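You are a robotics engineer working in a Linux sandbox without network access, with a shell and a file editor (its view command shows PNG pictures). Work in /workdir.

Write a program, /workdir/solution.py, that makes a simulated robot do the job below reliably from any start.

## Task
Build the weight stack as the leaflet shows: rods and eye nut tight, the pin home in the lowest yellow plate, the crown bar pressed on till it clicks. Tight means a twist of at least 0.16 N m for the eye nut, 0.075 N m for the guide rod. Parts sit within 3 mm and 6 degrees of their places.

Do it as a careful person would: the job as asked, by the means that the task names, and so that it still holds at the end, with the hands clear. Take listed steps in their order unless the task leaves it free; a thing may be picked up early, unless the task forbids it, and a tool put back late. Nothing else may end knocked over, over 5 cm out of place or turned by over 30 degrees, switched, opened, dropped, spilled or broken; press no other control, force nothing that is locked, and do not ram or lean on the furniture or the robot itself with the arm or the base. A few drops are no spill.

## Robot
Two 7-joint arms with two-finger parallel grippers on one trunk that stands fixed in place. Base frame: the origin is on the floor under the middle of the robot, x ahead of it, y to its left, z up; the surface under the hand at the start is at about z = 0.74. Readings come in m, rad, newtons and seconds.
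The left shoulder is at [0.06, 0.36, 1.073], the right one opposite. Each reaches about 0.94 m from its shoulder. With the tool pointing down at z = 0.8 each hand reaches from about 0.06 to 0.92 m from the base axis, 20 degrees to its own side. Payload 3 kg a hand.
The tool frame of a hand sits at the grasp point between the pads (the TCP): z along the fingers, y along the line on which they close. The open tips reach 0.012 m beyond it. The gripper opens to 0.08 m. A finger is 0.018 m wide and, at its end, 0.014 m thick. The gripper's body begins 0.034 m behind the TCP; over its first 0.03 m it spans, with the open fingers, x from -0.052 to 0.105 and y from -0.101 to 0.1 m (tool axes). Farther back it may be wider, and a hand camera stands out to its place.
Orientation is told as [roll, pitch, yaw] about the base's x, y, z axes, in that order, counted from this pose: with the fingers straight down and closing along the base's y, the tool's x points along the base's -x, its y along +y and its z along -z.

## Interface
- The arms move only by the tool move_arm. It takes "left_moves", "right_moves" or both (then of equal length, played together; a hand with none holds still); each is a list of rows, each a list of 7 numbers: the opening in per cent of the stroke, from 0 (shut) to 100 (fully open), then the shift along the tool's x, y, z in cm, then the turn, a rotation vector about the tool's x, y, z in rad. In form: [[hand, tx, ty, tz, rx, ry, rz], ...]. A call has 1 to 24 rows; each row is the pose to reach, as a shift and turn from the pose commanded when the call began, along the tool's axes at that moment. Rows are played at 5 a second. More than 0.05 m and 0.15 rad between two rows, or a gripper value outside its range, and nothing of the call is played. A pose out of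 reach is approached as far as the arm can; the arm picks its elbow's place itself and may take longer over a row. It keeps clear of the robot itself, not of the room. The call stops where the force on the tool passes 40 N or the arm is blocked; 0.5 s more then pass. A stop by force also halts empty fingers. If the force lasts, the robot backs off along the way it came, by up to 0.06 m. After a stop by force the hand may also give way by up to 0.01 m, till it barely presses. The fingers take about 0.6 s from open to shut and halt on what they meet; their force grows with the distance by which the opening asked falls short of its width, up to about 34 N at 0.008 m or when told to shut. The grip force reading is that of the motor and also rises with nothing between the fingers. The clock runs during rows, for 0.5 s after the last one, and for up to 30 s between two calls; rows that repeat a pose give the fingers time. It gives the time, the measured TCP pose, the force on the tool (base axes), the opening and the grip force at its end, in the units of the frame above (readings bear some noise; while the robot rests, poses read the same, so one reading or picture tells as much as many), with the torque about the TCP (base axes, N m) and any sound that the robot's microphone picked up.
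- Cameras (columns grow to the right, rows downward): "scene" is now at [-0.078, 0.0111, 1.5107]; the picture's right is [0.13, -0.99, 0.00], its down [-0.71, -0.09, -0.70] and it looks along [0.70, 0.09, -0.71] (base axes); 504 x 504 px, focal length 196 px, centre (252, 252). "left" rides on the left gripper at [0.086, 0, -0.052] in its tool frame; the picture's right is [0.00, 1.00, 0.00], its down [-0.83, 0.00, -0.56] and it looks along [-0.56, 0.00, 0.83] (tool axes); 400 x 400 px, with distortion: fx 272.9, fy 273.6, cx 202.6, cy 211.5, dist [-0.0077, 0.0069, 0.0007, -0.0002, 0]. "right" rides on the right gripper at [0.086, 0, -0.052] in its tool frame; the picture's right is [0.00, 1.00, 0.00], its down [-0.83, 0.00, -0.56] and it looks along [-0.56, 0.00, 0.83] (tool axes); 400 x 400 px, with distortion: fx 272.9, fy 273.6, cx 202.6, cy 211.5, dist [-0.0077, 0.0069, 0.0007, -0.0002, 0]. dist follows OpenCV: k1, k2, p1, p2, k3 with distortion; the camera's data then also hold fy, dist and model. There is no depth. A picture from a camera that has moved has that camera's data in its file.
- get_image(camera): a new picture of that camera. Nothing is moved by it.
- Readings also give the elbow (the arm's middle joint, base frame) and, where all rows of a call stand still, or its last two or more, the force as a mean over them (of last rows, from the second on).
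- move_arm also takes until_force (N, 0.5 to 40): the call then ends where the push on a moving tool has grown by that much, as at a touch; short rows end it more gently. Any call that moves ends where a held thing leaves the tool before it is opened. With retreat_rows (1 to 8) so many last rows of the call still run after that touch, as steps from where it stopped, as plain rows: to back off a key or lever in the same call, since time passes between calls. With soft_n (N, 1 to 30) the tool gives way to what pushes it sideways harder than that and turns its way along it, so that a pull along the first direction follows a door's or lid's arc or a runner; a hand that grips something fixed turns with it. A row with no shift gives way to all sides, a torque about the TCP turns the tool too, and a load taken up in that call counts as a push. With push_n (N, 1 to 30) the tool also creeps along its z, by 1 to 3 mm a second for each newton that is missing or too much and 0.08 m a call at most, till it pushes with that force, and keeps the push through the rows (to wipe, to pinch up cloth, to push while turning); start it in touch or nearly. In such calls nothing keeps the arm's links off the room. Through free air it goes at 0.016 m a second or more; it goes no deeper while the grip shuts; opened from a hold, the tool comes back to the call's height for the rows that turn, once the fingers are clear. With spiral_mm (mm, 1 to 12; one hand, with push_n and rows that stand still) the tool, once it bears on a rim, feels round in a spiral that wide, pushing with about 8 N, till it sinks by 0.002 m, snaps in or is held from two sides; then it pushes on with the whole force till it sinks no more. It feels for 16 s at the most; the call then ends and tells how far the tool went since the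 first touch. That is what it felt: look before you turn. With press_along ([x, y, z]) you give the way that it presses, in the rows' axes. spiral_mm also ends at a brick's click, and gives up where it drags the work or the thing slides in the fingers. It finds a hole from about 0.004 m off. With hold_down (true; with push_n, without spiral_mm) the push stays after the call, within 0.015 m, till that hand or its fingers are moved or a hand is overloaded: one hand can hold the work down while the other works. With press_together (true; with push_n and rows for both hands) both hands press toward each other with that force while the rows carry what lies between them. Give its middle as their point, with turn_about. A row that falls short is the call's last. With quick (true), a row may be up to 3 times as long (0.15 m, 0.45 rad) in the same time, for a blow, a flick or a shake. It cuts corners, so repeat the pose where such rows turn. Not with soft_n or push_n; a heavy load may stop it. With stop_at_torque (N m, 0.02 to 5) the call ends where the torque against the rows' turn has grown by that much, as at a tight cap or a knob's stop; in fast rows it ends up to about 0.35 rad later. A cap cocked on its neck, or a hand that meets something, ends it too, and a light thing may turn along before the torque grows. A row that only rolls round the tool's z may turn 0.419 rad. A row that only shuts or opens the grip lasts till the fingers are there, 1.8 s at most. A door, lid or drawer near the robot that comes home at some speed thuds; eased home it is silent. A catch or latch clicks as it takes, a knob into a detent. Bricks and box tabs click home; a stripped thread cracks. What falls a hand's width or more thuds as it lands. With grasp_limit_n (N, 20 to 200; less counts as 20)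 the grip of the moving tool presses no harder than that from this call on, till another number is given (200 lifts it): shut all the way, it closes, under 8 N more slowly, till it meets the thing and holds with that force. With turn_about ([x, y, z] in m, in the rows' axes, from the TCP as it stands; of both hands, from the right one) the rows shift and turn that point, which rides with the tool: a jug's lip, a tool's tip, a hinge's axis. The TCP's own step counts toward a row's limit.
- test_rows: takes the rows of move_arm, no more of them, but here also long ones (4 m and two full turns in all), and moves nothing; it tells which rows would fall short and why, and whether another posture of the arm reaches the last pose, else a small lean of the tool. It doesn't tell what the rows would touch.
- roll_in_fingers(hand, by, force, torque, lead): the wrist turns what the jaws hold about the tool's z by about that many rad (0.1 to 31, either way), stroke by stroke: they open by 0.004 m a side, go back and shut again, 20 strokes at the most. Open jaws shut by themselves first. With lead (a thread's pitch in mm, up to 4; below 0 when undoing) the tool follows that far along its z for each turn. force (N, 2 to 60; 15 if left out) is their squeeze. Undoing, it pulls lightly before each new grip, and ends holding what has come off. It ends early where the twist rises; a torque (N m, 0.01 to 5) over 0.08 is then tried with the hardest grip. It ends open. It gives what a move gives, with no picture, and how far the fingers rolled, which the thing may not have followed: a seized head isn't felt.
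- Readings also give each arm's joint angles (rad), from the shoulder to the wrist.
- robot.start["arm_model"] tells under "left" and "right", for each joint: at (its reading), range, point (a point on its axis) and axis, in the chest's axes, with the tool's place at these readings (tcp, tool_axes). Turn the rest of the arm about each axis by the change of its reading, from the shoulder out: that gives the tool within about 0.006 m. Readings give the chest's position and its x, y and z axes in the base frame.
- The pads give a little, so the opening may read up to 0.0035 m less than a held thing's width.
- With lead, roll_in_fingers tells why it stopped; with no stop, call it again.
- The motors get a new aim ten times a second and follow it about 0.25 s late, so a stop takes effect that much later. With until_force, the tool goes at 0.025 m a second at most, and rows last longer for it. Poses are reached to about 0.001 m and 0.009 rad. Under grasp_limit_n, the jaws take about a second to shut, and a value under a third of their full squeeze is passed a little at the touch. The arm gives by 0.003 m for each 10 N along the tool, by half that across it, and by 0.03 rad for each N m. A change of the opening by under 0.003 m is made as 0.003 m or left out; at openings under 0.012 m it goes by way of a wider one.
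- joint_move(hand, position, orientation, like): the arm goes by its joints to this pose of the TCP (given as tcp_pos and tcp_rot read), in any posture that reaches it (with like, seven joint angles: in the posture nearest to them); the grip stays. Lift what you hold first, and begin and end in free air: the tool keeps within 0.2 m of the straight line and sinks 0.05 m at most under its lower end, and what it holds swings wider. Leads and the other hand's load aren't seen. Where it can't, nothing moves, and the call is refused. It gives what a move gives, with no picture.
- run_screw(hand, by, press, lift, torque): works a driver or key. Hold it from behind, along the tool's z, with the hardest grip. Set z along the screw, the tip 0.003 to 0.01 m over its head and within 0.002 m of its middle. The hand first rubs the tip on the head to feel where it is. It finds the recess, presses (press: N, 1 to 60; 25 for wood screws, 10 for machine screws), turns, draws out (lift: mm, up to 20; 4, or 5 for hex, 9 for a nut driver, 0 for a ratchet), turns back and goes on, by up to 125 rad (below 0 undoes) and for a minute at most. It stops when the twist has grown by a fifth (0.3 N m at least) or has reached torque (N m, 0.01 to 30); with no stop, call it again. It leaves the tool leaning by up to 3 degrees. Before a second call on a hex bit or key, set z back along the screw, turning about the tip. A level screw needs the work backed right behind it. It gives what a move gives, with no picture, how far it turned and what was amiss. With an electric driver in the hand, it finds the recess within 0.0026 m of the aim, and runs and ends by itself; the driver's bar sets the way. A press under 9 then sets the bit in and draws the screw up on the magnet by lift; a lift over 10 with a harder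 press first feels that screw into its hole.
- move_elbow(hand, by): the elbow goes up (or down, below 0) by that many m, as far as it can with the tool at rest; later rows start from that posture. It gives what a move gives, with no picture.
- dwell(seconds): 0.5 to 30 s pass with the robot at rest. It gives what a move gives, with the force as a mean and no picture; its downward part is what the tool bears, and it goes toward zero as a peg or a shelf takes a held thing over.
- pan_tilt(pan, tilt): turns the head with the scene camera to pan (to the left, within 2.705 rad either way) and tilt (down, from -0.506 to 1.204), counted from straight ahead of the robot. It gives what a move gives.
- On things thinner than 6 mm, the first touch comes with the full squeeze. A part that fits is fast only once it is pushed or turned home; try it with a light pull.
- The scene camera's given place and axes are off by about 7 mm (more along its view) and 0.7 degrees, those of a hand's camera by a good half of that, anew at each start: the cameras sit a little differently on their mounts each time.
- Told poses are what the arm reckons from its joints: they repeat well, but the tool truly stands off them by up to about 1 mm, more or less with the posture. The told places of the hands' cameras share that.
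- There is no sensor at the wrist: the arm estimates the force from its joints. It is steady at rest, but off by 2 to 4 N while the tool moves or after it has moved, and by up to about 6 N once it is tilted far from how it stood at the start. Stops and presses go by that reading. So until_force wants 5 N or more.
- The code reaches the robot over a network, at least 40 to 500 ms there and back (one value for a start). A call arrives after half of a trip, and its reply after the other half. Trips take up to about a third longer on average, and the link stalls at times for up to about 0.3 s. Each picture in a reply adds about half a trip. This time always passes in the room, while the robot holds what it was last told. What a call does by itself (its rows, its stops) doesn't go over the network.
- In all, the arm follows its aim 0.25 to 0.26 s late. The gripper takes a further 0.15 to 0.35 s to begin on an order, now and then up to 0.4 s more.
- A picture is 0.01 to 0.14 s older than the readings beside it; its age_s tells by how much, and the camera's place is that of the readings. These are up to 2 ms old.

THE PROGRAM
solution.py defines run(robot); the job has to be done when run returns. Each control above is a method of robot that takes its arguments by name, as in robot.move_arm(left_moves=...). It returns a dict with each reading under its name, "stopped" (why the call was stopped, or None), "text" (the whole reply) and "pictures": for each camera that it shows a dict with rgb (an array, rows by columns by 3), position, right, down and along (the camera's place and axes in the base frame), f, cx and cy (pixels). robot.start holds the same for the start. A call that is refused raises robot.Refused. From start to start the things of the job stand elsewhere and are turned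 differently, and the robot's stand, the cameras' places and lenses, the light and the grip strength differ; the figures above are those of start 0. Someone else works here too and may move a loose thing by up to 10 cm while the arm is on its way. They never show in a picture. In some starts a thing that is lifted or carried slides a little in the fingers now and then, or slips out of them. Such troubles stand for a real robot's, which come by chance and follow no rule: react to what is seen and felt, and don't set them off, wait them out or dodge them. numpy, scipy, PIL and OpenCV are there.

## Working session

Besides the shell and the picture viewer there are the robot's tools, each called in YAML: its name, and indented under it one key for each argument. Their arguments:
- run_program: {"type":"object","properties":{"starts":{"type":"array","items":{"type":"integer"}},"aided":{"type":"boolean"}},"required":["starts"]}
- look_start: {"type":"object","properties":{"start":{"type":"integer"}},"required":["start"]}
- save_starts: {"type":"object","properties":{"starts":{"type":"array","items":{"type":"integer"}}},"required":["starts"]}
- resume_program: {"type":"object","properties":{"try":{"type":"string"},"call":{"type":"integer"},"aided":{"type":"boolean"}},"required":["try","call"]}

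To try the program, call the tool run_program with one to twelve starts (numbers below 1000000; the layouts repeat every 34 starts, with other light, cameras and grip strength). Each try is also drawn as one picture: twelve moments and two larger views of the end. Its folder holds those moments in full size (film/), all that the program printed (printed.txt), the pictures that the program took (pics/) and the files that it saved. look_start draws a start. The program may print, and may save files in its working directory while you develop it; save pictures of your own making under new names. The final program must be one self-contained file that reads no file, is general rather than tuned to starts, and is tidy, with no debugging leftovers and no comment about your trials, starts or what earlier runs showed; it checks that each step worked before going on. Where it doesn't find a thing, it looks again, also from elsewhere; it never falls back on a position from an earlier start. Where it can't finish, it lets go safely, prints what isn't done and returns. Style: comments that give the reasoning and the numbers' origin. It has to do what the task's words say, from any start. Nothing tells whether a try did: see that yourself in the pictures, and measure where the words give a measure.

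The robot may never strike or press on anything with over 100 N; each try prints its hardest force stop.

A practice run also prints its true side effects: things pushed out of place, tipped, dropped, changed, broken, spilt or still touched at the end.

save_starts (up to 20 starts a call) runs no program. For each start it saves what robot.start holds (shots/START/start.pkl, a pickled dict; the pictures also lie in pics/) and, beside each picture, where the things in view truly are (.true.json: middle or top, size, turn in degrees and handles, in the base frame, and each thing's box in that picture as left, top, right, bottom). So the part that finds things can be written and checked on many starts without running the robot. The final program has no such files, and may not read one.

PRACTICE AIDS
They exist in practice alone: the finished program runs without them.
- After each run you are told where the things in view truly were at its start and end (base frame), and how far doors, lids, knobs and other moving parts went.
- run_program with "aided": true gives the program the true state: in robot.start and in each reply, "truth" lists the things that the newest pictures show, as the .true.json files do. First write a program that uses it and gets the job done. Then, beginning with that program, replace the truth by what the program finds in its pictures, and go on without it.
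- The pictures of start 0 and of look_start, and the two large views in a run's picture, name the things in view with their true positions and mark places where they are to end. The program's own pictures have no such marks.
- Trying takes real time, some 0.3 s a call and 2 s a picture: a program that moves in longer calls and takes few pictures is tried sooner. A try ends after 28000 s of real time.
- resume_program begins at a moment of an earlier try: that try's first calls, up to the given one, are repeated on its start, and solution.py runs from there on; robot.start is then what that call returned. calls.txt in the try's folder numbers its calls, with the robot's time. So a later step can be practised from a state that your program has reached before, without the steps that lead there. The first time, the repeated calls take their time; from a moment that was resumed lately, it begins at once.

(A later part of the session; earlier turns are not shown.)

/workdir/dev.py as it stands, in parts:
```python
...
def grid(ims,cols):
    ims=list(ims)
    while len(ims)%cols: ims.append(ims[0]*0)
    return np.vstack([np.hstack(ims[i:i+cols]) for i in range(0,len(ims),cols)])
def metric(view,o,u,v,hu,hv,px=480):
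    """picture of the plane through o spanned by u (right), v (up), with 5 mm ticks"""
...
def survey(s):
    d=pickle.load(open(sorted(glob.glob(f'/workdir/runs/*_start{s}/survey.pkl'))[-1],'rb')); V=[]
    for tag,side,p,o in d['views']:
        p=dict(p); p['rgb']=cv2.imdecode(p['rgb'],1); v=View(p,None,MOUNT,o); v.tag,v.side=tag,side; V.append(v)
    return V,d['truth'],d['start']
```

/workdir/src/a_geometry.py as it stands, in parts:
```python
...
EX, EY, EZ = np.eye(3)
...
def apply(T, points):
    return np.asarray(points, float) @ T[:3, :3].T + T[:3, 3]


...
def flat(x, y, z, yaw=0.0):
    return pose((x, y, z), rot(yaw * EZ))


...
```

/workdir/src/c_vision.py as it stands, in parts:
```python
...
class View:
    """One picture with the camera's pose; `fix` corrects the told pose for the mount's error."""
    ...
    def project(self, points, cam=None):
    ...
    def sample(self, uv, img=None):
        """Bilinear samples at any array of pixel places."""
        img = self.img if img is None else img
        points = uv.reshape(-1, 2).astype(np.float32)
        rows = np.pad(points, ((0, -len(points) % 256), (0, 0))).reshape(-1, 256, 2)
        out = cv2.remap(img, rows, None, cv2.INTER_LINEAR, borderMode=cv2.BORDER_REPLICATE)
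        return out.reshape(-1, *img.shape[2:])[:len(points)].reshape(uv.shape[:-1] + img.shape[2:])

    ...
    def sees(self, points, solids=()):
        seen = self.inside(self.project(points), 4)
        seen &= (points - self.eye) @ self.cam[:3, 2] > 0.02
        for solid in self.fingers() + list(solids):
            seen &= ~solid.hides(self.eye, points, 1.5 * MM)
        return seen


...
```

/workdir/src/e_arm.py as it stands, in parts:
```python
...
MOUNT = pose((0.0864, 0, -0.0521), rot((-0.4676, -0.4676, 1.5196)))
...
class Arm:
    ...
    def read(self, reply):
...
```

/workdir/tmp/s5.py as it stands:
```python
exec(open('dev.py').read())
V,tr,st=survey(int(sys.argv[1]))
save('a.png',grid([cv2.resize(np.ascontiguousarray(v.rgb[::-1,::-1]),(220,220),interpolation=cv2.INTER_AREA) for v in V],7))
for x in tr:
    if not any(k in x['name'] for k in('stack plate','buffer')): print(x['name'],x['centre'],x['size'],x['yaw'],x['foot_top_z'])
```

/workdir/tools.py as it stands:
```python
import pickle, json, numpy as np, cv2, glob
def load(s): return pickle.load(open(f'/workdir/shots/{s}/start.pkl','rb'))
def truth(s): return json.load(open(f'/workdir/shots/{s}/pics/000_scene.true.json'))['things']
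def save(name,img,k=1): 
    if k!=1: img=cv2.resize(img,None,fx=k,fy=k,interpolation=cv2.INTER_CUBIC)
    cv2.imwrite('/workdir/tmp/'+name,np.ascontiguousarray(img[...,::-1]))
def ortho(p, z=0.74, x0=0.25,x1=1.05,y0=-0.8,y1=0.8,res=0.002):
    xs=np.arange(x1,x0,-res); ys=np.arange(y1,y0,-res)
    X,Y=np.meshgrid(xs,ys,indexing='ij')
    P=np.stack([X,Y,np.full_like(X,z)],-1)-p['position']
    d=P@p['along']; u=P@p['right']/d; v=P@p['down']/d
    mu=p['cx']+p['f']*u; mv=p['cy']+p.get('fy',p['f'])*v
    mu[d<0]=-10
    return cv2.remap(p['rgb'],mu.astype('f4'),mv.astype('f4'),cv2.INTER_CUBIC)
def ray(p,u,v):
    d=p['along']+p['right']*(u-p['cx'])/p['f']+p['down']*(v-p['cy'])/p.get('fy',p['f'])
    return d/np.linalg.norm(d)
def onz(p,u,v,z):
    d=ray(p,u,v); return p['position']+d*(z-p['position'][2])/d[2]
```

run_program:
  starts: [0,3,5,9,12,13,17,22,24,30,31,32]
  aided: true

```text
start 0: the program ran to its end; ended at 99 s after 70 calls; force stops 0; side effects: none; picture: runs/023_start0/film.png
truly, at the start (base frame, m): red stack plate middle [0.884, 0.419, 0.746], turned 112.0 degrees; red stack plate middle [0.566, -0.106, 0.746], turned -3.0 degrees; red stack plate middle [0.573, 0.593, 0.746], turned 106.0 degrees; red stack plate middle [0.725, -0.1, 0.746], turned -91.0 degrees; yellow stack plate middle [0.602, -0.044, 0.746], turned 2.0 degrees; yellow stack plate middle [0.497, 0.41, 0.746], turned -160.0 degrees; yellow stack plate middle [0.574, -0.264, 0.746], turned -159.0 degrees; green stack plate middle [0.892, 0.577, 0.746], turned 33.0 degrees; green stack plate middle [0.587, -0.176, 0.746], turned -3.0 degrees; green stack plate middle [0.696, 0.326, 0.746], turned 58.0 degrees; head plate middle [0.745, -0.245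, 0.82], turned -90.0 degrees; selector pin middle [0.72, 0.197, 0.751], turned -70.0 degrees; rubber buffer middle [0.82, 0.283, 0.747], turned 45.0 degrees; rubber buffer middle [0.786, 0.181, 0.747], turned -82.0 degrees; rubber buffer middle [0.794, 0.346, 0.747], turned -66.0 degrees; rubber buffer middle [0.825, -0.088, 0.747], turned -178.0 degrees
truly, at the end (base frame, m): red stack plate middle [0.884, 0.419, 0.746], turned 112.0 degrees; red stack plate middle [0.566, -0.106, 0.746], turned -3.0 degrees; red stack plate middle [0.573, 0.593, 0.746], turned 106.0 degrees; red stack plate middle [0.725, -0.1, 0.746], turned -91.0 degrees; yellow stack plate middle [0.602, -0.044, 0.746], turned 2.0 degrees; yellow stack plate middle [0.497, 0.41, 0.746], turned -160.0 degrees; yellow stack plate middle [0.574, -0.264, 0.746], turned -159.0 degrees; green stack plate middle [0.892, 0.577, 0.746], turned 33.0 degrees; green stack plate middle [0.587, -0.176, 0.746], turned -3.0 degrees; green stack plate middle [0.696, 0.326, 0.746], turned 58.0 degrees; head plate middle [0.745, -0.245, 0.82], turned -90.0 degrees; selector pin middle [0.72, 0.197, 0.751], turned -70.0 degrees; rubber buffer middle [0.82, 0.283, 0.747], turned 45.0 degrees; rubber buffer middle [0.786, 0.181, 0.747], turned -82.0 degrees; rubber buffer middle [0.794, 0.346, 0.747], turned -66.0 degrees; eye nut middle [0.84, -0.196, 0.748], turned 84.0 degrees

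start 3: the program ran to its end; ended at 98 s after 70 calls; force stops 0; side effects: none; picture: runs/023_start3/film.png
truly, at the start (base frame, m): red stack plate middle [0.512, 0.152, 0.746], turned 1.0 degrees; red stack plate middle [0.574, -0.206, 0.746], turned -2.0 degrees; red stack plate middle [0.596, 0.456, 0.746], turned 53.0 degrees; red stack plate middle [0.689, -0.196, 0.746], turned -83.0 degrees; yellow stack plate middle [0.502, -0.144, 0.746], turned -1.0 degrees; yellow stack plate middle [0.828, 0.308, 0.746], turned 148.0 degrees; yellow stack plate middle [0.47, -0.372, 0.746], turned 0.0 degrees; green stack plate middle [0.448, 0.219, 0.746], turned 10.0 degrees; green stack plate middle [0.502, -0.28, 0.746], turned 11.0 degrees; green stack plate middle [0.669, 0.201, 0.746], turned -90.0 degrees; head plate middle [0.695, -0.345, 0.82], turned -90.0 degrees; selector pin middle [0.684, 0.051, 0.751], turned -96.0 degrees; rubber buffer middle [0.566, 0.224, 0.747], turned -11.0 degrees; rubber buffer middle [0.779, 0.435, 0.747], turned 79.0 degrees; rubber buffer middle [0.719, -0.053, 0.747], turned 58.0 degrees; rubber buffer middle [0.88, -0.296, 0.747], turned 151.0 degrees
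truly, at the end (base frame, m): red stack plate middle [0.512, 0.152, 0.746], turned 1.0 degrees; red stack plate middle [0.574, -0.206, 0.746], turned -2.0 degrees; red stack plate middle [0.596, 0.456, 0.746], turned 53.0 degrees; red stack plate middle [0.689, -0.196, 0.746], turned -83.0 degrees; yellow stack plate middle [0.502, -0.144, 0.746], turned -1.0 degrees; yellow stack plate middle [0.828, 0.308, 0.746], turned 148.0 degrees; yellow stack plate middle [0.47, -0.372, 0.746], turned 0.0 degrees; green stack plate middle [0.448, 0.219, 0.746], turned 10.0 degrees; green stack plate middle [0.502, -0.28, 0.746], turned 11.0 degrees; green stack plate middle [0.669, 0.201, 0.746], turned -90.0 degrees; head plate middle [0.695, -0.345, 0.82], turned -90.0 degrees; selector pin middle [0.684, 0.051, 0.751], turned -96.0 degrees; rubber buffer middle [0.566, 0.224, 0.747], turned -11.0 degrees; rubber buffer middle [0.779, 0.435, 0.747], turned 79.0 degrees; rubber buffer middle [0.719, -0.053, 0.747], turned 58.0 degrees; rubber buffer middle [0.88, -0.296, 0.747], turned 151.0 degrees

start 5: the program ran to its end; ended at 105 s after 70 calls; force stops 0; side effects: none; picture: runs/023_start5/film.png
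truly, at the start (base frame, m): red stack plate middle [0.796, 0.307, 0.746], turned -162.0 degrees; red stack plate middle [0.522, -0.25, 0.746], turned 1.0 degrees; red stack plate middle [0.516, 0.306, 0.746], turned -68.0 degrees; red stack plate middle [0.812, -0.387, 0.746], turned -77.0 degrees; yellow stack plate middle [0.536, -0.187, 0.746], turned 10.0 degrees; yellow stack plate middle [0.702, 0.433, 0.746], turned -154.0 degrees; yellow stack plate middle [0.587, -0.427, 0.746], turned 19.0 degrees; green stack plate middle [0.478, 0.139, 0.746], turned -135.0 degrees; green stack plate middle [0.589, -0.343, 0.746], turned -1.0 degrees; green stack plate middle [0.616, 0.158, 0.746], turned -87.0 degrees; head plate middle [0.695, -0.395, 0.82], turned -90.0 degrees; selector pin middle [0.665, -0.071, 0.751], turned -105.0 degrees; rubber buffer middle [0.699, 0.126, 0.747], turned -86.0 degrees; rubber buffer middle [0.765, 0.185, 0.747], turned -11.0 degrees; rubber buffer middle [0.672, -0.263, 0.747], turned -91.0 degrees; rubber buffer middle [0.757, -0.095, 0.747], turned -73.0 degrees
truly, at the end (base frame, m): red stack plate middle [0.796, 0.307, 0.746], turned -162.0 degrees; red stack plate middle [0.522, -0.25, 0.746], turned 1.0 degrees; red stack plate middle [0.516, 0.306, 0.746], turned -68.0 degrees; red stack plate middle [0.812, -0.387, 0.746], turned -77.0 degrees; yellow stack plate middle [0.536, -0.187, 0.746], turned 10.0 degrees; yellow stack plate middle [0.702, 0.433, 0.746], turned -154.0 degrees; yellow stack plate middle [0.587, -0.427, 0.746], turned 19.0 degrees; green stack plate middle [0.478, 0.139, 0.746], turned -135.0 degrees; green stack plate middle [0.589, -0.343, 0.746], turned -1.0 degrees; green stack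 plate middle [0.616, 0.158, 0.746], turned -87.0 degrees; head plate middle [0.695, -0.395, 0.82], turned -90.0 degrees; selector pin middle [0.665, -0.071, 0.751], turned -105.0 degrees; rubber buffer middle [0.699, 0.126, 0.747], turned -86.0 degrees; rubber buffer middle [0.765, 0.185, 0.747], turned -11.0 degrees; rubber buffer middle [0.672, -0.263, 0.747], turned -91.0 degrees; rubber buffer middle [0.757, -0.095, 0.747], turned -73.0 degrees

start 9: the program ran to its end; ended at 112 s after 68 calls; force stops 0; side effects: none; picture: runs/023_start9/film.png
truly, at the start (base frame, m): red stack plate middle [0.509, 0.317, 0.746], turned 1.0 degrees; red stack plate middle [0.407, 0.004, 0.746], turned -17.0 degrees; red stack plate middle [0.445, 0.514, 0.746], turned 103.0 degrees; red stack plate middle [0.705, -0.021, 0.746], turned -88.0 degrees; yellow stack plate middle [0.576, 0.012, 0.746], turned 6.0 degrees; yellow stack plate middle [0.566, 0.458, 0.746], turned 10.0 degrees; yellow stack plate middle [0.543, -0.202, 0.746], turned 7.0 degrees; green stack plate middle [0.565, 0.377, 0.746], turned 4.0 degrees; green stack plate middle [0.587, -0.127, 0.746], turned 14.0 degrees; green stack plate middle [0.751, 0.38, 0.746], turned -81.0 degrees; head plate middle [0.695, -0.195, 0.82], turned -90.0 degrees; selector pin middle [0.674, 0.304, 0.751], turned -81.0 degrees; rubber buffer middle [0.797, -0.102, 0.747], turned 114.0 degrees; rubber buffer middle [0.668, 0.385, 0.747], turned 86.0 degrees; rubber buffer middle [0.658, 0.16, 0.747], turned -83.0 degrees; rubber buffer middle [0.726, 0.1, 0.747], turned -145.0 degrees
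truly, at the end (base frame, m): red stack plate middle [0.509, 0.317, 0.746], turned 1.0 degrees; red stack plate middle [0.407, 0.004, 0.746], turned -17.0 degrees; red stack plate middle [0.445, 0.514, 0.746], turned 103.0 degrees; red stack plate middle [0.705, -0.021, 0.746], turned -88.0 degrees; yellow stack plate middle [0.576, 0.012, 0.746], turned 6.0 degrees; yellow stack plate middle [0.566, 0.458, 0.746], turned 10.0 degrees; yellow stack plate middle [0.543, -0.202, 0.746], turned 7.0 degrees; green stack plate middle [0.565, 0.377, 0.746], turned 4.0 degrees; green stack plate middle [0.587, -0.127, 0.746], turned 14.0 degrees; green stack plate middle [0.751, 0.38, 0.746], turned -81.0 degrees; head plate middle [0.695, -0.195, 0.82], turned -90.0 degrees; selector pin middle [0.674, 0.304, 0.751], turned -81.0 degrees; rubber buffer middle [0.797, -0.102, 0.747], turned 114.0 degrees; rubber buffer middle [0.668, 0.385, 0.747], turned 86.0 degrees; rubber buffer middle [0.658, 0.16, 0.747], turned -83.0 degrees; rubber buffer middle [0.726, 0.1, 0.747], turned -145.0 degrees
skip right -1.0

start 12: the program ran to its end; ended at 101 s after 70 calls; force stops 0; side effects: none; picture: runs/023_start12/film.png
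truly, at the start (base frame, m): red stack plate middle [0.634, 0.268, 0.746], turned -1.0 degrees; red stack plate middle [0.586, -0.102, 0.746], turned 0.0 degrees; red stack plate middle [0.643, 0.559, 0.746], turned -34.0 degrees; red stack plate middle [0.901, -0.201, 0.746], turned -83.0 degrees; yellow stack plate middle [0.615, -0.045, 0.746], turned -5.0 degrees; yellow stack plate middle [0.426, 0.41, 0.746], turned 16.0 degrees; yellow stack plate middle [0.597, -0.237, 0.746], turned 4.0 degrees; green stack plate middle [0.578, 0.334, 0.746], turned 7.0 degrees; green stack plate middle [0.601, -0.162, 0.746], turned -5.0 degrees; green stack plate middle [0.884, 0.432, 0.746], turned -147.0 degrees; head plate middle [0.745, -0.245, 0.82], turned -90.0 degrees; selector pin middle [0.74, 0.182, 0.751], turned -84.0 degrees; rubber buffer middle [0.489, 0.108, 0.747], turned -38.0 degrees; rubber buffer middle [0.795, 0.244, 0.747], turned -103.0 degrees; rubber buffer middle [0.717, 0.121, 0.747], turned 156.0 degrees; rubber buffer middle [0.716, 0.328, 0.747], turned -125.0 degrees
truly, at the end (base frame, m): red stack plate middle [0.634, 0.268, 0.746], turned -1.0 degrees; red stack plate middle [0.586, -0.102, 0.746], turned 0.0 degrees; red stack plate middle [0.643, 0.559, 0.746], turned -34.0 degrees; red stack plate middle [0.901, -0.201, 0.746], turned -83.0 degrees; yellow stack plate middle [0.615, -0.045, 0.746], turned -5.0 degrees; yellow stack plate middle [0.426, 0.41, 0.746], turned 16.0 degrees; yellow stack plate middle [0.597, -0.237, 0.746], turned 4.0 degrees; green stack plate middle [0.578, 0.334, 0.746], turned 7.0 degrees; green stack plate middle [0.601, -0.162, 0.746], turned -5.0 degrees; green stack plate middle [0.884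, 0.432, 0.746], turned -147.0 degrees; head plate middle [0.745, -0.245, 0.82], turned -90.0 degrees; selector pin middle [0.74, 0.182, 0.751], turned -84.0 degrees; rubber buffer middle [0.489, 0.108, 0.747], turned -38.0 degrees; rubber buffer middle [0.795, 0.244, 0.747], turned -103.0 degrees; rubber buffer middle [0.717, 0.121, 0.747], turned 156.0 degrees; rubber buffer middle [0.716, 0.328, 0.747], turned -125.0 degrees

start 13: the program ran to its end; ended at 112 s after 70 calls; force stops 0; side effects: none; picture: runs/023_start13/film.png
truly, at the start (base frame, m): red stack plate middle [0.49, 0.328, 0.746], turned 14.0 degrees; red stack plate middle [0.579, -0.172, 0.746], turned 9.0 degrees; red stack plate middle [0.593, 0.424, 0.746], turned -4.0 degrees; red stack plate middle [0.772, -0.138, 0.746], turned -92.0 degrees; yellow stack plate middle [0.647, -0.102, 0.746], turned -7.0 degrees; yellow stack plate middle [0.924, 0.416, 0.746], turned -86.0 degrees; yellow stack plate middle [0.879, -0.23, 0.746], turned 95.0 degrees; green stack plate middle [0.771, 0.257, 0.746], turned -1.0 degrees; green stack plate middle [0.542, -0.289, 0.746], turned -95.0 degrees; green stack plate middle [0.793, 0.548, 0.746], turned 11.0 degrees; head plate middle [0.795, -0.295, 0.82], turned -90.0 degrees; selector pin middle [0.775, 0.132, 0.751], turned -60.0 degrees; rubber buffer middle [0.52, 0.213, 0.747], turned -30.0 degrees; rubber buffer middle [0.837, -0.052, 0.747], turned -90.0 degrees; rubber buffer middle [0.652, 0.227, 0.747], turned -87.0 degrees; rubber buffer middle [0.718, -0.312, 0.747], turned 93.0 degrees
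truly, at the end (base frame, m): red stack plate middle [0.49, 0.328, 0.746], turned 14.0 degrees; red stack plate middle [0.579, -0.172, 0.746], turned 9.0 degrees; red stack plate middle [0.593, 0.424, 0.746], turned -4.0 degrees; red stack plate middle [0.772, -0.138, 0.746], turned -92.0 degrees; yellow stack plate middle [0.647, -0.102, 0.746], turned -7.0 degrees; yellow stack plate middle [0.924, 0.416, 0.746], turned -86.0 degrees; yellow stack plate middle [0.879, -0.23, 0.746], turned 95.0 degrees; green stack plate middle [0.771, 0.257, 0.746], turned -1.0 degrees; green stack plate middle [0.542, -0.289, 0.746], turned -95.0 degrees; green stack plate middle [0.793, 0.548, 0.746], turned 11.0 degrees; head plate middle [0.795, -0.295, 0.82], turned -90.0 degrees; selector pin middle [0.775, 0.132, 0.751], turned -60.0 degrees; rubber buffer middle [0.52, 0.213, 0.747], turned -30.0 degrees; rubber buffer middle [0.837, -0.052, 0.747], turned -90.0 degrees; rubber buffer middle [0.652, 0.227, 0.747], turned -87.0 degrees; rubber buffer middle [0.718, -0.312, 0.747], turned 93.0 degrees

start 17: the program ran to its end; ended at 126 s after 68 calls; force stops 0; side effects: none; picture: runs/023_start17/film.png
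truly, at the start (base frame, m): red stack plate middle [0.83, 0.364, 0.746], turned -68.0 degrees; red stack plate middle [0.557, -0.169, 0.746], turned -2.0 degrees; red stack plate middle [0.563, 0.464, 0.746], turned -162.0 degrees; red stack plate middle [0.714, -0.11, 0.746], turned -23.0 degrees; yellow stack plate middle [0.816, -0.287, 0.746], turned -111.0 degrees; yellow stack plate middle [0.503, 0.359, 0.746], turned 14.0 degrees; yellow stack plate middle [0.481, -0.309, 0.746], turned -20.0 degrees; green stack plate middle [0.482, 0.24, 0.746], turned -22.0 degrees; green stack plate middle [0.548, -0.225, 0.746], turned -2.0 degrees; green stack plate middle [0.627, 0.307, 0.746], turned -82.0 degrees; head plate middle [0.695, -0.295, 0.82], turned -90.0 degrees; selector pin middle [0.682, 0.174, 0.751], turned -93.0 degrees; rubber buffer middle [0.453, 0.065, 0.747], turned -76.0 degrees; rubber buffer middle [0.681, 0.569, 0.747], turned 5.0 degrees; rubber buffer middle [0.705, 0.307, 0.747], turned -79.0 degrees; rubber buffer middle [0.671, 0.016, 0.747], turned -82.0 degrees
truly, at the end (base frame, m): red stack plate middle [0.83, 0.364, 0.746], turned -68.0 degrees; red stack plate middle [0.557, -0.169, 0.746], turned -2.0 degrees; red stack plate middle [0.563, 0.464, 0.746], turned -162.0 degrees; red stack plate middle [0.714, -0.11, 0.746], turned -23.0 degrees; yellow stack plate middle [0.816, -0.287, 0.746], turned -111.0 degrees; yellow stack plate middle [0.503, 0.359, 0.746], turned 14.0 degrees; yellow stack plate middle [0.481, -0.309, 0.746], turned -20.0 degrees; green stack plate middle [0.482, 0.24, 0.746], turned -22.0 degrees; green stack plate middle [0.548, -0.225, 0.746], turned -2.0 degrees; green stack plate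 middle [0.627, 0.307, 0.746], turned -82.0 degrees; head plate middle [0.695, -0.295, 0.82], turned -90.0 degrees; selector pin middle [0.682, 0.174, 0.751], turned -93.0 degrees; rubber buffer middle [0.453, 0.065, 0.747], turned -76.0 degrees; rubber buffer middle [0.681, 0.569, 0.747], turned 5.0 degrees; rubber buffer middle [0.705, 0.307, 0.747], turned -79.0 degrees; rubber buffer middle [0.671, 0.016, 0.747], turned -82.0 degrees
skip right -1.0

start 22: the program ran to its end; ended at 132 s after 70 calls; force stops 0; side effects: none; picture: runs/023_start22/film.png
truly, at the start (base frame, m): red stack plate middle [0.618, 0.278, 0.746], turned -6.0 degrees; red stack plate middle [0.56, -0.108, 0.746], turned -3.0 degrees; red stack plate middle [0.94, 0.422, 0.746], turned -135.0 degrees; red stack plate middle [0.733, -0.043, 0.746], turned 110.0 degrees; yellow stack plate middle [0.568, -0.047, 0.746], turned 5.0 degrees; yellow stack plate middle [0.521, 0.429, 0.746], turned 114.0 degrees; yellow stack plate middle [0.416, -0.15, 0.746], turned 125.0 degrees; green stack plate middle [0.857, 0.523, 0.746], turned -179.0 degrees; green stack plate middle [0.592, -0.217, 0.746], turned 18.0 degrees; green stack plate middle [0.737, 0.314, 0.746], turned -92.0 degrees; head plate middle [0.745, -0.245, 0.82], turned -90.0 degrees; selector pin middle [0.747, 0.21, 0.751], turned -89.0 degrees; rubber buffer middle [0.801, 0.3, 0.747], turned -124.0 degrees; rubber buffer middle [0.681, 0.431, 0.747], turned 73.0 degrees; rubber buffer middle [0.813, -0.038, 0.747], turned 67.0 degrees; rubber buffer middle [0.818, -0.162, 0.747], turned -65.0 degrees
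truly, at the end (base frame, m): red stack plate middle [0.618, 0.278, 0.746], turned -6.0 degrees; red stack plate middle [0.56, -0.108, 0.746], turned -3.0 degrees; red stack plate middle [0.94, 0.422, 0.746], turned -135.0 degrees; red stack plate middle [0.733, -0.043, 0.746], turned 110.0 degrees; yellow stack plate middle [0.568, -0.047, 0.746], turned 5.0 degrees; yellow stack plate middle [0.521, 0.429, 0.746], turned 114.0 degrees; yellow stack plate middle [0.416, -0.15, 0.746], turned 125.0 degrees; green stack plate middle [0.857, 0.523, 0.746], turned -179.0 degrees; green stack plate middle [0.592, -0.217, 0.746], turned 18.0 degrees; green stack plate middle [0.737, 0.314, 0.746], turned -92.0 degrees; head plate middle [0.745, -0.245, 0.82], turned -90.0 degrees; selector pin middle [0.747, 0.21, 0.751], turned -89.0 degrees; rubber buffer middle [0.801, 0.3, 0.747], turned -124.0 degrees; rubber buffer middle [0.681, 0.431, 0.747], turned 73.0 degrees; rubber buffer middle [0.813, -0.038, 0.747], turned 67.0 degrees; rubber buffer middle [0.818, -0.162, 0.747], turned -65.0 degrees

start 24: the program ran to its end; ended at 117 s after 70 calls; force stops 0; side effects: none; picture: runs/023_start24/film.png
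truly, at the start (base frame, m): red stack plate middle [0.66, 0.201, 0.746], turned 7.0 degrees; red stack plate middle [0.647, -0.165, 0.746], turned -2.0 degrees; red stack plate middle [0.638, 0.507, 0.746], turned -129.0 degrees; red stack plate middle [0.863, -0.257, 0.746], turned -99.0 degrees; yellow stack plate middle [0.63, -0.088, 0.746], turned -6.0 degrees; yellow stack plate middle [0.603, 0.348, 0.746], turned 3.0 degrees; yellow stack plate middle [0.621, -0.322, 0.746], turned 170.0 degrees; green stack plate middle [0.756, 0.308, 0.746], turned -20.0 degrees; green stack plate middle [0.668, -0.238, 0.746], turned 180.0 degrees; green stack plate middle [0.906, 0.448, 0.746], turned -75.0 degrees; head plate middle [0.795, -0.295, 0.82], turned -90.0 degrees; selector pin middle [0.77, 0.132, 0.751], turned -67.0 degrees; rubber buffer middle [0.789, 0.013, 0.747], turned -154.0 degrees; rubber buffer middle [0.803, 0.233, 0.747], turned -96.0 degrees; rubber buffer middle [0.832, -0.152, 0.747], turned -94.0 degrees; rubber buffer middle [0.754, -0.125, 0.747], turned -30.0 degrees
truly, at the end (base frame, m): red stack plate middle [0.66, 0.201, 0.746], turned 7.0 degrees; red stack plate middle [0.647, -0.165, 0.746], turned -2.0 degrees; red stack plate middle [0.638, 0.507, 0.746], turned -129.0 degrees; red stack plate middle [0.863, -0.257, 0.746], turned -99.0 degrees; yellow stack plate middle [0.63, -0.088, 0.746], turned -6.0 degrees; yellow stack plate middle [0.603, 0.348, 0.746], turned 3.0 degrees; yellow stack plate middle [0.621, -0.322, 0.746], turned 170.0 degrees; green stack plate middle [0.756, 0.308, 0.746], turned -20.0 degrees; green stack plate middle [0.668, -0.238, 0.746], turned 180.0 degrees; green stack plate middle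 [0.906, 0.448, 0.746], turned -75.0 degrees; head plate middle [0.795, -0.295, 0.82], turned -90.0 degrees; selector pin middle [0.77, 0.132, 0.751], turned -67.0 degrees; rubber buffer middle [0.789, 0.013, 0.747], turned -154.0 degrees; rubber buffer middle [0.803, 0.233, 0.747], turned -96.0 degrees; rubber buffer middle [0.754, -0.125, 0.747], turned -30.0 degrees; eye nut middle [0.78, -0.047, 0.748], turned -172.0 degrees

start 30: the program ran to its end; ended at 102 s after 70 calls; force stops 0; side effects: none; picture: runs/023_start30/film.png
truly, at the start (base frame, m): red stack plate middle [0.607, 0.149, 0.746], turned 0.0 degrees; red stack plate middle [0.625, -0.202, 0.746], turned 4.0 degrees; red stack plate middle [0.697, 0.459, 0.746], turned -74.0 degrees; red stack plate middle [0.819, -0.176, 0.746], turned -60.0 degrees; yellow stack plate middle [0.68, -0.142, 0.746], turned -3.0 degrees; yellow stack plate middle [0.556, 0.315, 0.746], turned 92.0 degrees; yellow stack plate middle [0.941, -0.302, 0.746], turned -46.0 degrees; green stack plate middle [0.716, 0.237, 0.746], turned -1.0 degrees; green stack plate middle [0.595, -0.367, 0.746], turned -8.0 degrees; green stack plate middle [0.913, 0.32, 0.746], turned -31.0 degrees; head plate middle [0.795, -0.345, 0.82], turned -90.0 degrees; selector pin middle [0.737, 0.187, 0.751], turned -96.0 degrees; rubber buffer middle [0.673, 0.339, 0.747], turned 32.0 degrees; rubber buffer middle [0.905, 0.431, 0.747], turned -42.0 degrees; rubber buffer middle [0.843, 0.166, 0.747], turned -31.0 degrees; rubber buffer middle [0.472, -0.274, 0.747], turned 165.0 degrees
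truly, at the end (base frame, m): red stack plate middle [0.607, 0.149, 0.746], turned 0.0 degrees; red stack plate middle [0.625, -0.202, 0.746], turned 4.0 degrees; red stack plate middle [0.697, 0.459, 0.746], turned -74.0 degrees; red stack plate middle [0.819, -0.176, 0.746], turned -60.0 degrees; yellow stack plate middle [0.68, -0.142, 0.746], turned -3.0 degrees; yellow stack plate middle [0.556, 0.315, 0.746], turned 92.0 degrees; yellow stack plate middle [0.941, -0.302, 0.746], turned -46.0 degrees; green stack plate middle [0.716, 0.237, 0.746], turned -1.0 degrees; green stack plate middle [0.595, -0.367, 0.746], turned -8.0 degrees; green stack plate middle [0.913, 0.32, 0.746], turned -31.0 degrees; head plate middle [0.795, -0.345, 0.82], turned -90.0 degrees; selector pin middle [0.737, 0.187, 0.751], turned -96.0 degrees; rubber buffer middle [0.673, 0.339, 0.747], turned 32.0 degrees; rubber buffer middle [0.905, 0.431, 0.747], turned -42.0 degrees; rubber buffer middle [0.843, 0.166, 0.747], turned -31.0 degrees; rubber buffer middle [0.472, -0.274, 0.747], turned 165.0 degrees

start 31: the program ran to its end; ended at 98 s after 70 calls; force stops 0; side effects: none; picture: runs/023_start31/film.png
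truly, at the start (base frame, m): red stack plate middle [0.654, 0.208, 0.746], turned -1.0 degrees; red stack plate middle [0.627, -0.188, 0.746], turned -1.0 degrees; red stack plate middle [0.593, 0.518, 0.746], turned -42.0 degrees; red stack plate middle [0.785, -0.098, 0.746], turned -84.0 degrees; yellow stack plate middle [0.674, -0.12, 0.746], turned -1.0 degrees; yellow stack plate middle [0.611, 0.365, 0.746], turned -160.0 degrees; yellow stack plate middle [0.58, -0.281, 0.746], turned -5.0 degrees; green stack plate middle [0.602, 0.28, 0.746], turned 11.0 degrees; green stack plate middle [0.921, -0.356, 0.746], turned 99.0 degrees; green stack plate middle [0.85, 0.216, 0.746], turned -87.0 degrees; head plate middle [0.795, -0.295, 0.82], turned -90.0 degrees; selector pin middle [0.769, 0.213, 0.751], turned -112.0 degrees; rubber buffer middle [0.514, 0.069, 0.747], turned 137.0 degrees; rubber buffer middle [0.862, 0.342, 0.747], turned 112.0 degrees; rubber buffer middle [0.767, 0.141, 0.747], turned -7.0 degrees; rubber buffer middle [0.877, -0.203, 0.747], turned -65.0 degrees
truly, at the end (base frame, m): red stack plate middle [0.654, 0.208, 0.746], turned -1.0 degrees; red stack plate middle [0.627, -0.188, 0.746], turned -1.0 degrees; red stack plate middle [0.593, 0.518, 0.746], turned -42.0 degrees; red stack plate middle [0.785, -0.098, 0.746], turned -84.0 degrees; yellow stack plate middle [0.674, -0.12, 0.746], turned -1.0 degrees; yellow stack plate middle [0.611, 0.365, 0.746], turned -160.0 degrees; yellow stack plate middle [0.58, -0.281, 0.746], turned -5.0 degrees; green stack plate middle [0.602, 0.28, 0.746], turned 11.0 degrees; green stack plate middle [0.921, -0.356, 0.746], turned 99.0 degrees; green stack plate middle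 [0.85, 0.216, 0.746], turned -87.0 degrees; head plate middle [0.795, -0.295, 0.82], turned -90.0 degrees; selector pin middle [0.769, 0.213, 0.751], turned -112.0 degrees; rubber buffer middle [0.514, 0.069, 0.747], turned 137.0 degrees; rubber buffer middle [0.862, 0.342, 0.747], turned 112.0 degrees; rubber buffer middle [0.767, 0.141, 0.747], turned -7.0 degrees; rubber buffer middle [0.877, -0.203, 0.747], turned -65.0 degrees

start 32: the program ran to its end; ended at 104 s after 70 calls; force stops 0; side effects: none; picture: runs/023_start32/film.png
truly, at the start (base frame, m): red stack plate middle [0.558, 0.315, 0.746], turned -13.0 degrees; red stack plate middle [0.625, -0.051, 0.746], turned -2.0 degrees; red stack plate middle [0.606, 0.612, 0.746], turned 22.0 degrees; red stack plate middle [0.726, -0.036, 0.746], turned -90.0 degrees; yellow stack plate middle [0.575, 0.025, 0.746], turned 0.0 degrees; yellow stack plate middle [0.604, 0.464, 0.746], turned -123.0 degrees; yellow stack plate middle [0.456, -0.237, 0.746], turned 5.0 degrees; green stack plate middle [0.864, 0.599, 0.746], turned -68.0 degrees; green stack plate middle [0.612, -0.14, 0.746], turned 177.0 degrees; green stack plate middle [0.732, 0.345, 0.746], turned 10.0 degrees; head plate middle [0.745, -0.195, 0.82], turned -90.0 degrees; selector pin middle [0.784, 0.263, 0.751], turned -123.0 degrees; rubber buffer middle [0.716, 0.217, 0.747], turned -87.0 degrees; rubber buffer middle [0.824, 0.476, 0.747], turned -6.0 degrees; rubber buffer middle [0.72, 0.102, 0.747], turned -100.0 degrees; rubber buffer middle [0.88, -0.103, 0.747], turned -59.0 degrees
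truly, at the end (base frame, m): red stack plate middle [0.558, 0.315, 0.746], turned -13.0 degrees; red stack plate middle [0.625, -0.051, 0.746], turned -2.0 degrees; red stack plate middle [0.606, 0.612, 0.746], turned 22.0 degrees; red stack plate middle [0.726, -0.036, 0.746], turned -90.0 degrees; yellow stack plate middle [0.575, 0.025, 0.746], turned 0.0 degrees; yellow stack plate middle [0.604, 0.464, 0.746], turned -123.0 degrees; yellow stack plate middle [0.456, -0.237, 0.746], turned 5.0 degrees; green stack plate middle [0.864, 0.599, 0.746], turned -68.0 degrees; green stack plate middle [0.612, -0.14, 0.746], turned 177.0 degrees; green stack plate middle [0.732, 0.345, 0.746], turned 10.0 degrees; head plate middle [0.745, -0.195, 0.82], turned -90.0 degrees; selector pin middle [0.784, 0.263, 0.751], turned -123.0 degrees; rubber buffer middle [0.716, 0.217, 0.747], turned -87.0 degrees; rubber buffer middle [0.824, 0.476, 0.747], turned -6.0 degrees; rubber buffer middle [0.72, 0.102, 0.747], turned -100.0 degrees; rubber buffer middle [0.88, -0.103, 0.747], turned -59.0 degrees
```

```bash
cd /workdir; python3 tmp/s5.py 12
```

```text
head plate [0.745, -0.245, 0.82] [0.13, 0.036, 0.15] -90.0 [0.745, 0.895]
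selector pin [0.74, 0.182, 0.751] [0.021, 0.021, 0.062] -84.0 [0.738, 0.763]
eye nut [0.768, -0.099, 0.748] [0.036, 0.021, 0.046] 132.0 [0.732, 0.763]
crown bar [0.78, 0.072, 0.746] [0.14, 0.032, 0.012] -94.0 [0.74, 0.752]
guide rod [0.745, 0.505, 0.873] [0.012, 0.012, 0.243] -90.0 [0.752, 0.995]
guide rod [0.745, 0.445, 0.873] [0.012, 0.012, 0.243] -90.0 [0.752, 0.995]
orange eighth-kilo plate [0.565, -0.507, 0.788] [0.088, 0.088, 0.004] -90.0 [0.742, 0.834]
teal quarter-kilo plate [0.565, -0.388, 0.792] [0.096, 0.096, 0.006] -90.0 [0.741, 0.843]
white half-kilo plate [0.673, -0.508, 0.796] [0.104, 0.104, 0.01] -90.0 [0.741, 0.851]
```

View /workdir/tmp/a.png

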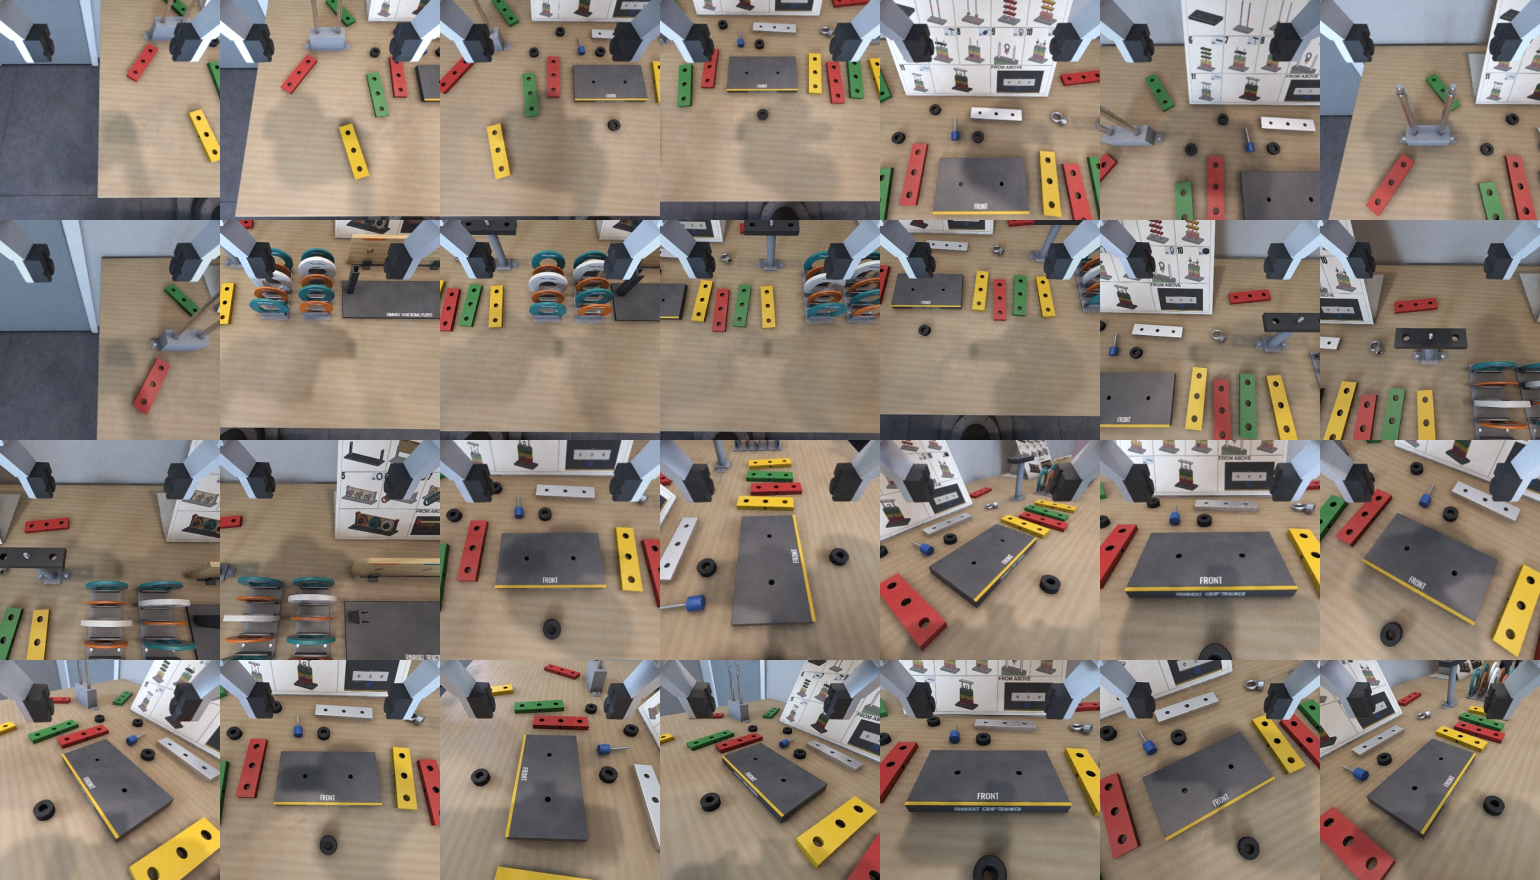

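```bash
cd /workdir
cat > tmp/s6.py <<'E'
exec(open('dev.py').read())
SS=[0,3,5,9,12,13,17,22,24,30,31,32]; ims=[]
for s in SS:
    V,tr,st=survey(s)
    for k in (5,13): ims.append(cv2.resize(np.ascontiguousarray(V[k].rgb[::-1,::-1]),(260,260),interpolation=cv2.INTER_AREA))
    h=[x for x in tr if 'head' in x['name']][0]['centre']
    print(s,[(x['name'][:5],np.round(np.array(x['centre'][:2])-h[:2],3).tolist(),x['yaw']) for x in tr if any(k in x['name'] for k in('base','leaf','quarter','guide'))][:5])
save('a.png',grid(ims,6))
E
python3 tmp/s6.py
```

```text
0 [('guide', [0.0, 0.75], -90.0), ('guide', [0.0, 0.69], -90.0)]
3 []
5 []
9 []
12 [('guide', [0.0, 0.75], -90.0), ('guide', [0.0, 0.69], -90.0), ('teal ', [-0.18, -0.143], -90.0)]
13 []
17 []
22 [('guide', [0.0, 0.75], -90.0), ('guide', [0.0, 0.69], -90.0), ('teal ', [-0.144, -0.263], -90.0), ('teal ', [-0.036, -0.263], -90.0), ('grip ', [-0.135, 0.355], -90.0)]
24 [('guide', [0.0, 0.75], -90.0), ('guide', [0.0, 0.69], -90.0), ('teal ', [-0.18, -0.143], -90.0), ('teal ', [-0.036, -0.262], -90.0)]
30 []
31 [('guide', [0.0, 0.75], -90.0)]
32 []
```

View /workdir/tmp/a.png

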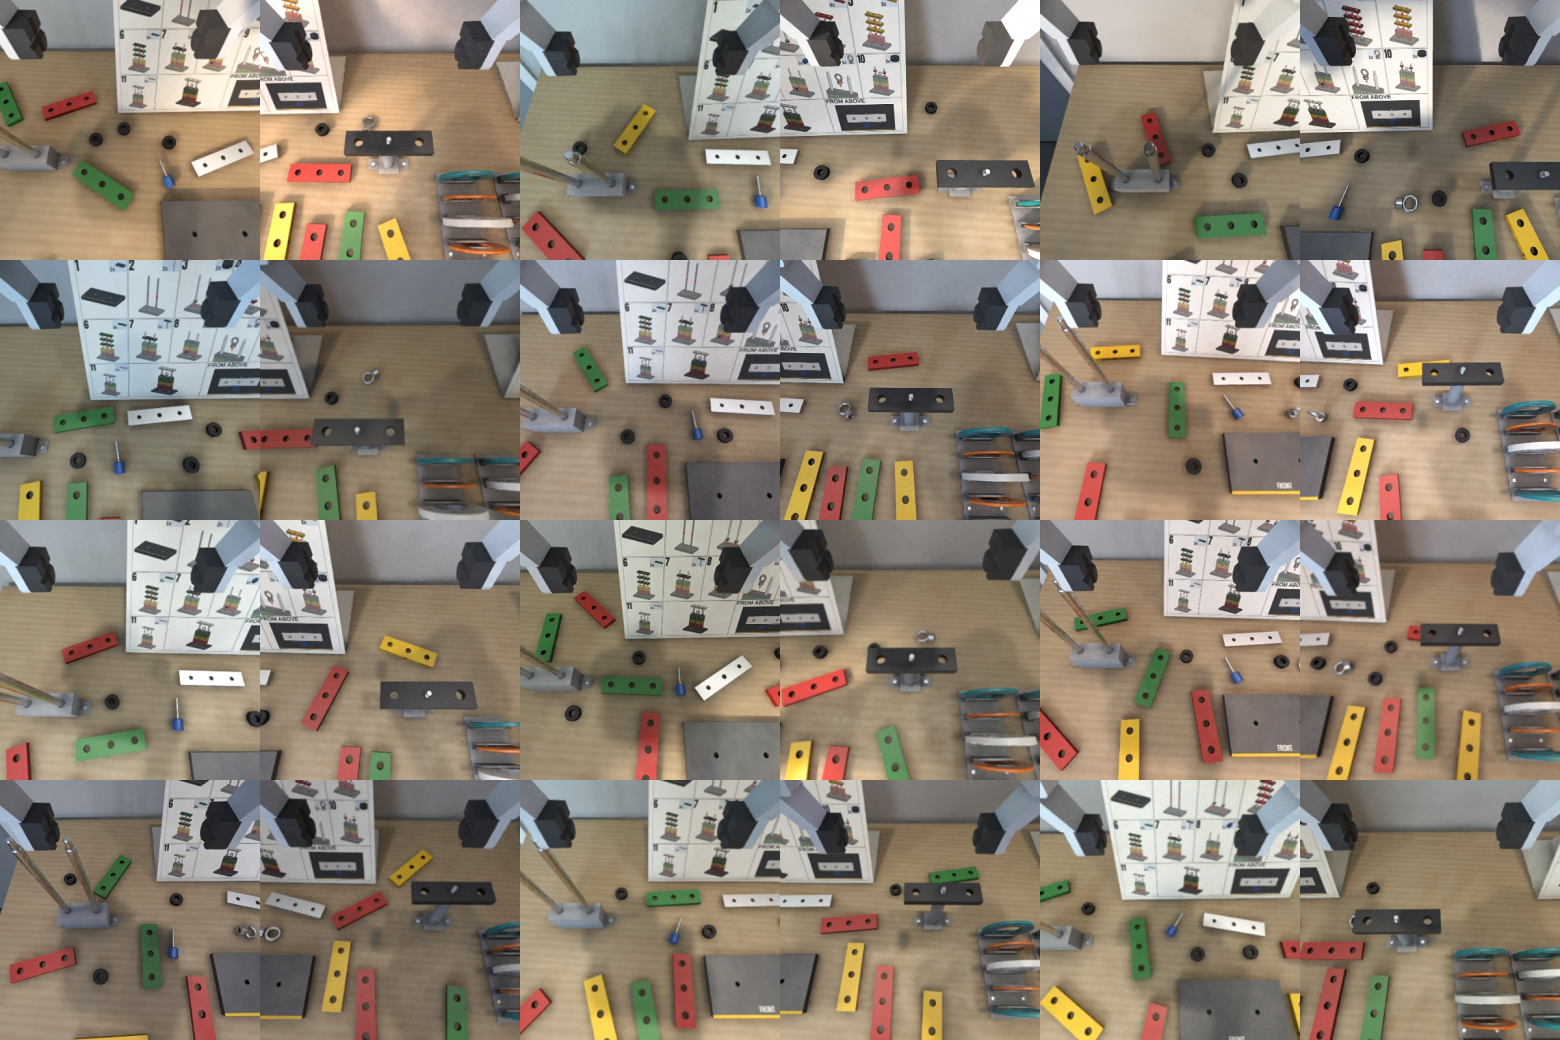

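```bash
cd /workdir; cat > tmp/s7.py <<'E'
exec(open('dev.py').read())
SS=[0,3,5,9,12,13,17,22,24,30,31,32]
from collections import defaultdict
D=defaultdict(list)
def feat(c): l=np.log(c+8.); return np.stack([l[...,0]-l[...,1],l[...,2]-l[...,1],l.mean(-1)],-1)
for s in SS:
    V,tr,st=survey(s); h=np.array([x for x in tr if 'head' in x['name']][0]['centre']); b=h+(-.135,.355,0); b[2]=.749
    row=[]
    for v in V[:16]:
        g=np.stack(np.meshgrid(np.arange(b[0]-.3,b[0]+.25,.01),np.arange(b[1]-.4,b[1]+.5,.01),[.74]),-1).reshape(-1,3)
        ok=v.sees(g)
        if ok.sum()<100: continue
        f=feat(v.sample(v.project(g[ok]))); m=np.median(f,0); row.append(m)
        keep=np.ones(len(g),bool)
        for x in tr: keep&=np.hypot(*(g[:,:2]-x['centre'][:2]).T)>.09
        keep&=(np.abs(g[:,0]-b[0])>.08)|(np.abs(g[:,1]-b[1])>.12); keep&=(g[:,0]<b[0]+.08)
        D['table'].append(f[keep[ok]]-m)
        items=[(x['name'].split()[0 if 'stack' in x['name'] else -1],flat(*x['centre'],np.radians(x['yaw']))) for x in tr]+[('base',flat(*b,np.pi/2)),('holder',flat(h[0],h[1]+.72,.794,np.pi/2)),('head',flat(h[0],h[1],.877,np.pi/2))]
        for n,T in items:
            if n in('red','green','yellow','bar','head'): P=[(x,y,.006) for x in(-.025,.022) for y in(-.005,.005)]
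            elif n=='base': P=[(x,y,.009) for x in(-.07,0,.07) for y in(-.02,.02)]
            elif n=='holder': P=[(0,0,.006),(0,.005,.006)]
            elif n=='buffer': P=[(.01,0,.006),(-.01,0,.006),(0,.01,.006),(0,-.01,.006)]
            elif n=='pin': P=[(0,.02,.005)]
            else: continue
            P=apply(T,P); ok2=v.sees(P)
            if ok2.all(): D[n].append(feat(v.sample(v.project(P)))-m)
    row=np.array(row); print(s,'L',row[:8].mean(0).round(2),row[:8].std(0).round(2),'R',row[8:].mean(0).round(2),row[8:].std(0).round(2))
for n,L in D.items():
    L=np.vstack(L); print(n,len(L),*[np.percentile(L[:,k],[2,10,50,90,98]).round(2) for k in range(3)])
E
python3 tmp/s7.py
```

```text
0 L [ 0.16 -0.25  4.98] [0.02 0.01 0.15] R [ 0.18 -0.24  5.16] [0.01 0.01 0.09]
3 L [ 0.08 -0.18  4.96] [0.01 0.02 0.1 ] R [ 0.13 -0.2   4.9 ] [0.   0.01 0.12]
5 L [ 0.1  -0.18  4.92] [0.   0.01 0.14] R [ 0.08 -0.15  4.92] [0.   0.01 0.17]
9 L [ 0.04 -0.14  4.88] [0.01 0.01 0.09] R [ 0.1  -0.18  4.85] [0.  0.  0.1]
12 L [ 0.12 -0.14  4.98] [0.01 0.01 0.11] R [ 0.11 -0.15  4.91] [0.01 0.01 0.09]
13 L [ 0.17 -0.2   4.99] [0.01 0.01 0.05] R [ 0.14 -0.16  5.01] [0.   0.01 0.07]
17 L [ 0.08 -0.17  4.91] [0.   0.   0.07] R [ 0.11 -0.16  4.9 ] [0.   0.01 0.1 ]
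22 L [ 0.11 -0.22  4.9 ] [0.01 0.02 0.1 ] R [ 0.11 -0.2   4.95] [0.01 0.01 0.12]
24 L [ 0.16 -0.2   4.99] [0.01 0.01 0.06] R [ 0.16 -0.2   4.94] [0.   0.01 0.07]
30 L [ 0.11 -0.14  4.8 ] [0.   0.   0.06] R [ 0.11 -0.16  4.77] [0.   0.01 0.08]
31 L [ 0.11 -0.2   5.04] [0.01 0.01 0.09] R [ 0.11 -0.2   5.01] [0.01 0.01 0.07]
32 L [ 0.1  -0.21  4.97] [0.   0.01 0.08] R [ 0.11 -0.21  4.86] [0.   0.01 0.06]
table 65580 [-0.04 -0.03 -0.01  0.01  0.02] [-0.03 -0.01  0.01  0.03  0.05] [-0.11 -0.02  0.09  0.22  0.34]
red 884 [-0.08  0.55  0.75  0.9   0.97] [0.06 0.1  0.12 0.15 0.18] [-0.64 -0.48 -0.31 -0.11 -0.01]
yellow 648 [-0.12 -0.04  0.07  0.09  0.1 ] [-1.07 -0.96 -0.75 -0.52  0.01] [-0.5  -0.08  0.04  0.23  0.32]
green 636 [-0.76 -0.73 -0.63 -0.48 -0.35] [-0.39 -0.38 -0.31 -0.21 -0.13] [-0.57 -0.51 -0.36 -0.16 -0.06]
buffer 968 [-0.14 -0.11 -0.06  0.01  0.03] [-0.04  0.    0.13  0.21  0.26] [-1.86 -1.31 -0.86 -0.23 -0.05]
holder 104 [-0.18 -0.17 -0.13 -0.11 -0.09] [0.18 0.2  0.21 0.24 0.27] [-0.13 -0.08  0.02  0.14  0.23]
pin 67 [-0.09 -0.07 -0.04  0.02  0.03] [-0.04 -0.02  0.07  0.13  0.16] [-0.35 -0.18 -0.03  0.1   0.25]
base 258 [-0.14 -0.12 -0.1  -0.09 -0.07] [0.16 0.18 0.2  0.22 0.23] [-0.5  -0.43 -0.29 -0.05  0.03]
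bar 120 [-0.15 -0.14 -0.12 -0.1  -0.  ] [0.02 0.16 0.18 0.2  0.22] [-0.09  0.16  0.42  0.58  0.67]
head 132 [-0.16 -0.14 -0.11 -0.09 -0.07] [0.15 0.17 0.19 0.22 0.25] [-0.93 -0.84 -0.62 -0.43 -0.34]
```

```bash
cd /workdir; cat > tmp/s8.py <<'E'
exec(open('dev.py').read())
log=pickle.load(open('runs/006_start0/log.pkl','rb')); fx=pickle.load(open('fix0.pkl','rb'))
V=[View(e['pic'],fx[e['arm']],MOUNT,.08) for e in log]
ims=[metric(V[41],(.84,-.196,.748),-EY,EX,.03,.03,400),metric(V[42],(.84,-.196,.748),-EY,EX,.03,.03,400),metric(V[40],(.84,-.196,.748),-EY,EX,.03,.03,400),
 metric(V[21],(.745,.475,.80),-EY,EX,.08,.08,400),metric(V[19],(.725,.475,.78),-EY,EZ,.08,.08,400),metric(V[38],(.745,-.245,.82),-EY,EZ,.09,.09,400),metric(V[38],(.727,-.245,.86),-EY,EZ,.07,.07,400),metric(V[22],(.745,.475,.744),-EY,EX,.08,.08,400)]
save('a.png',grid(ims,4))
E
python3 tmp/s8.py
```

```text
(no output)
```

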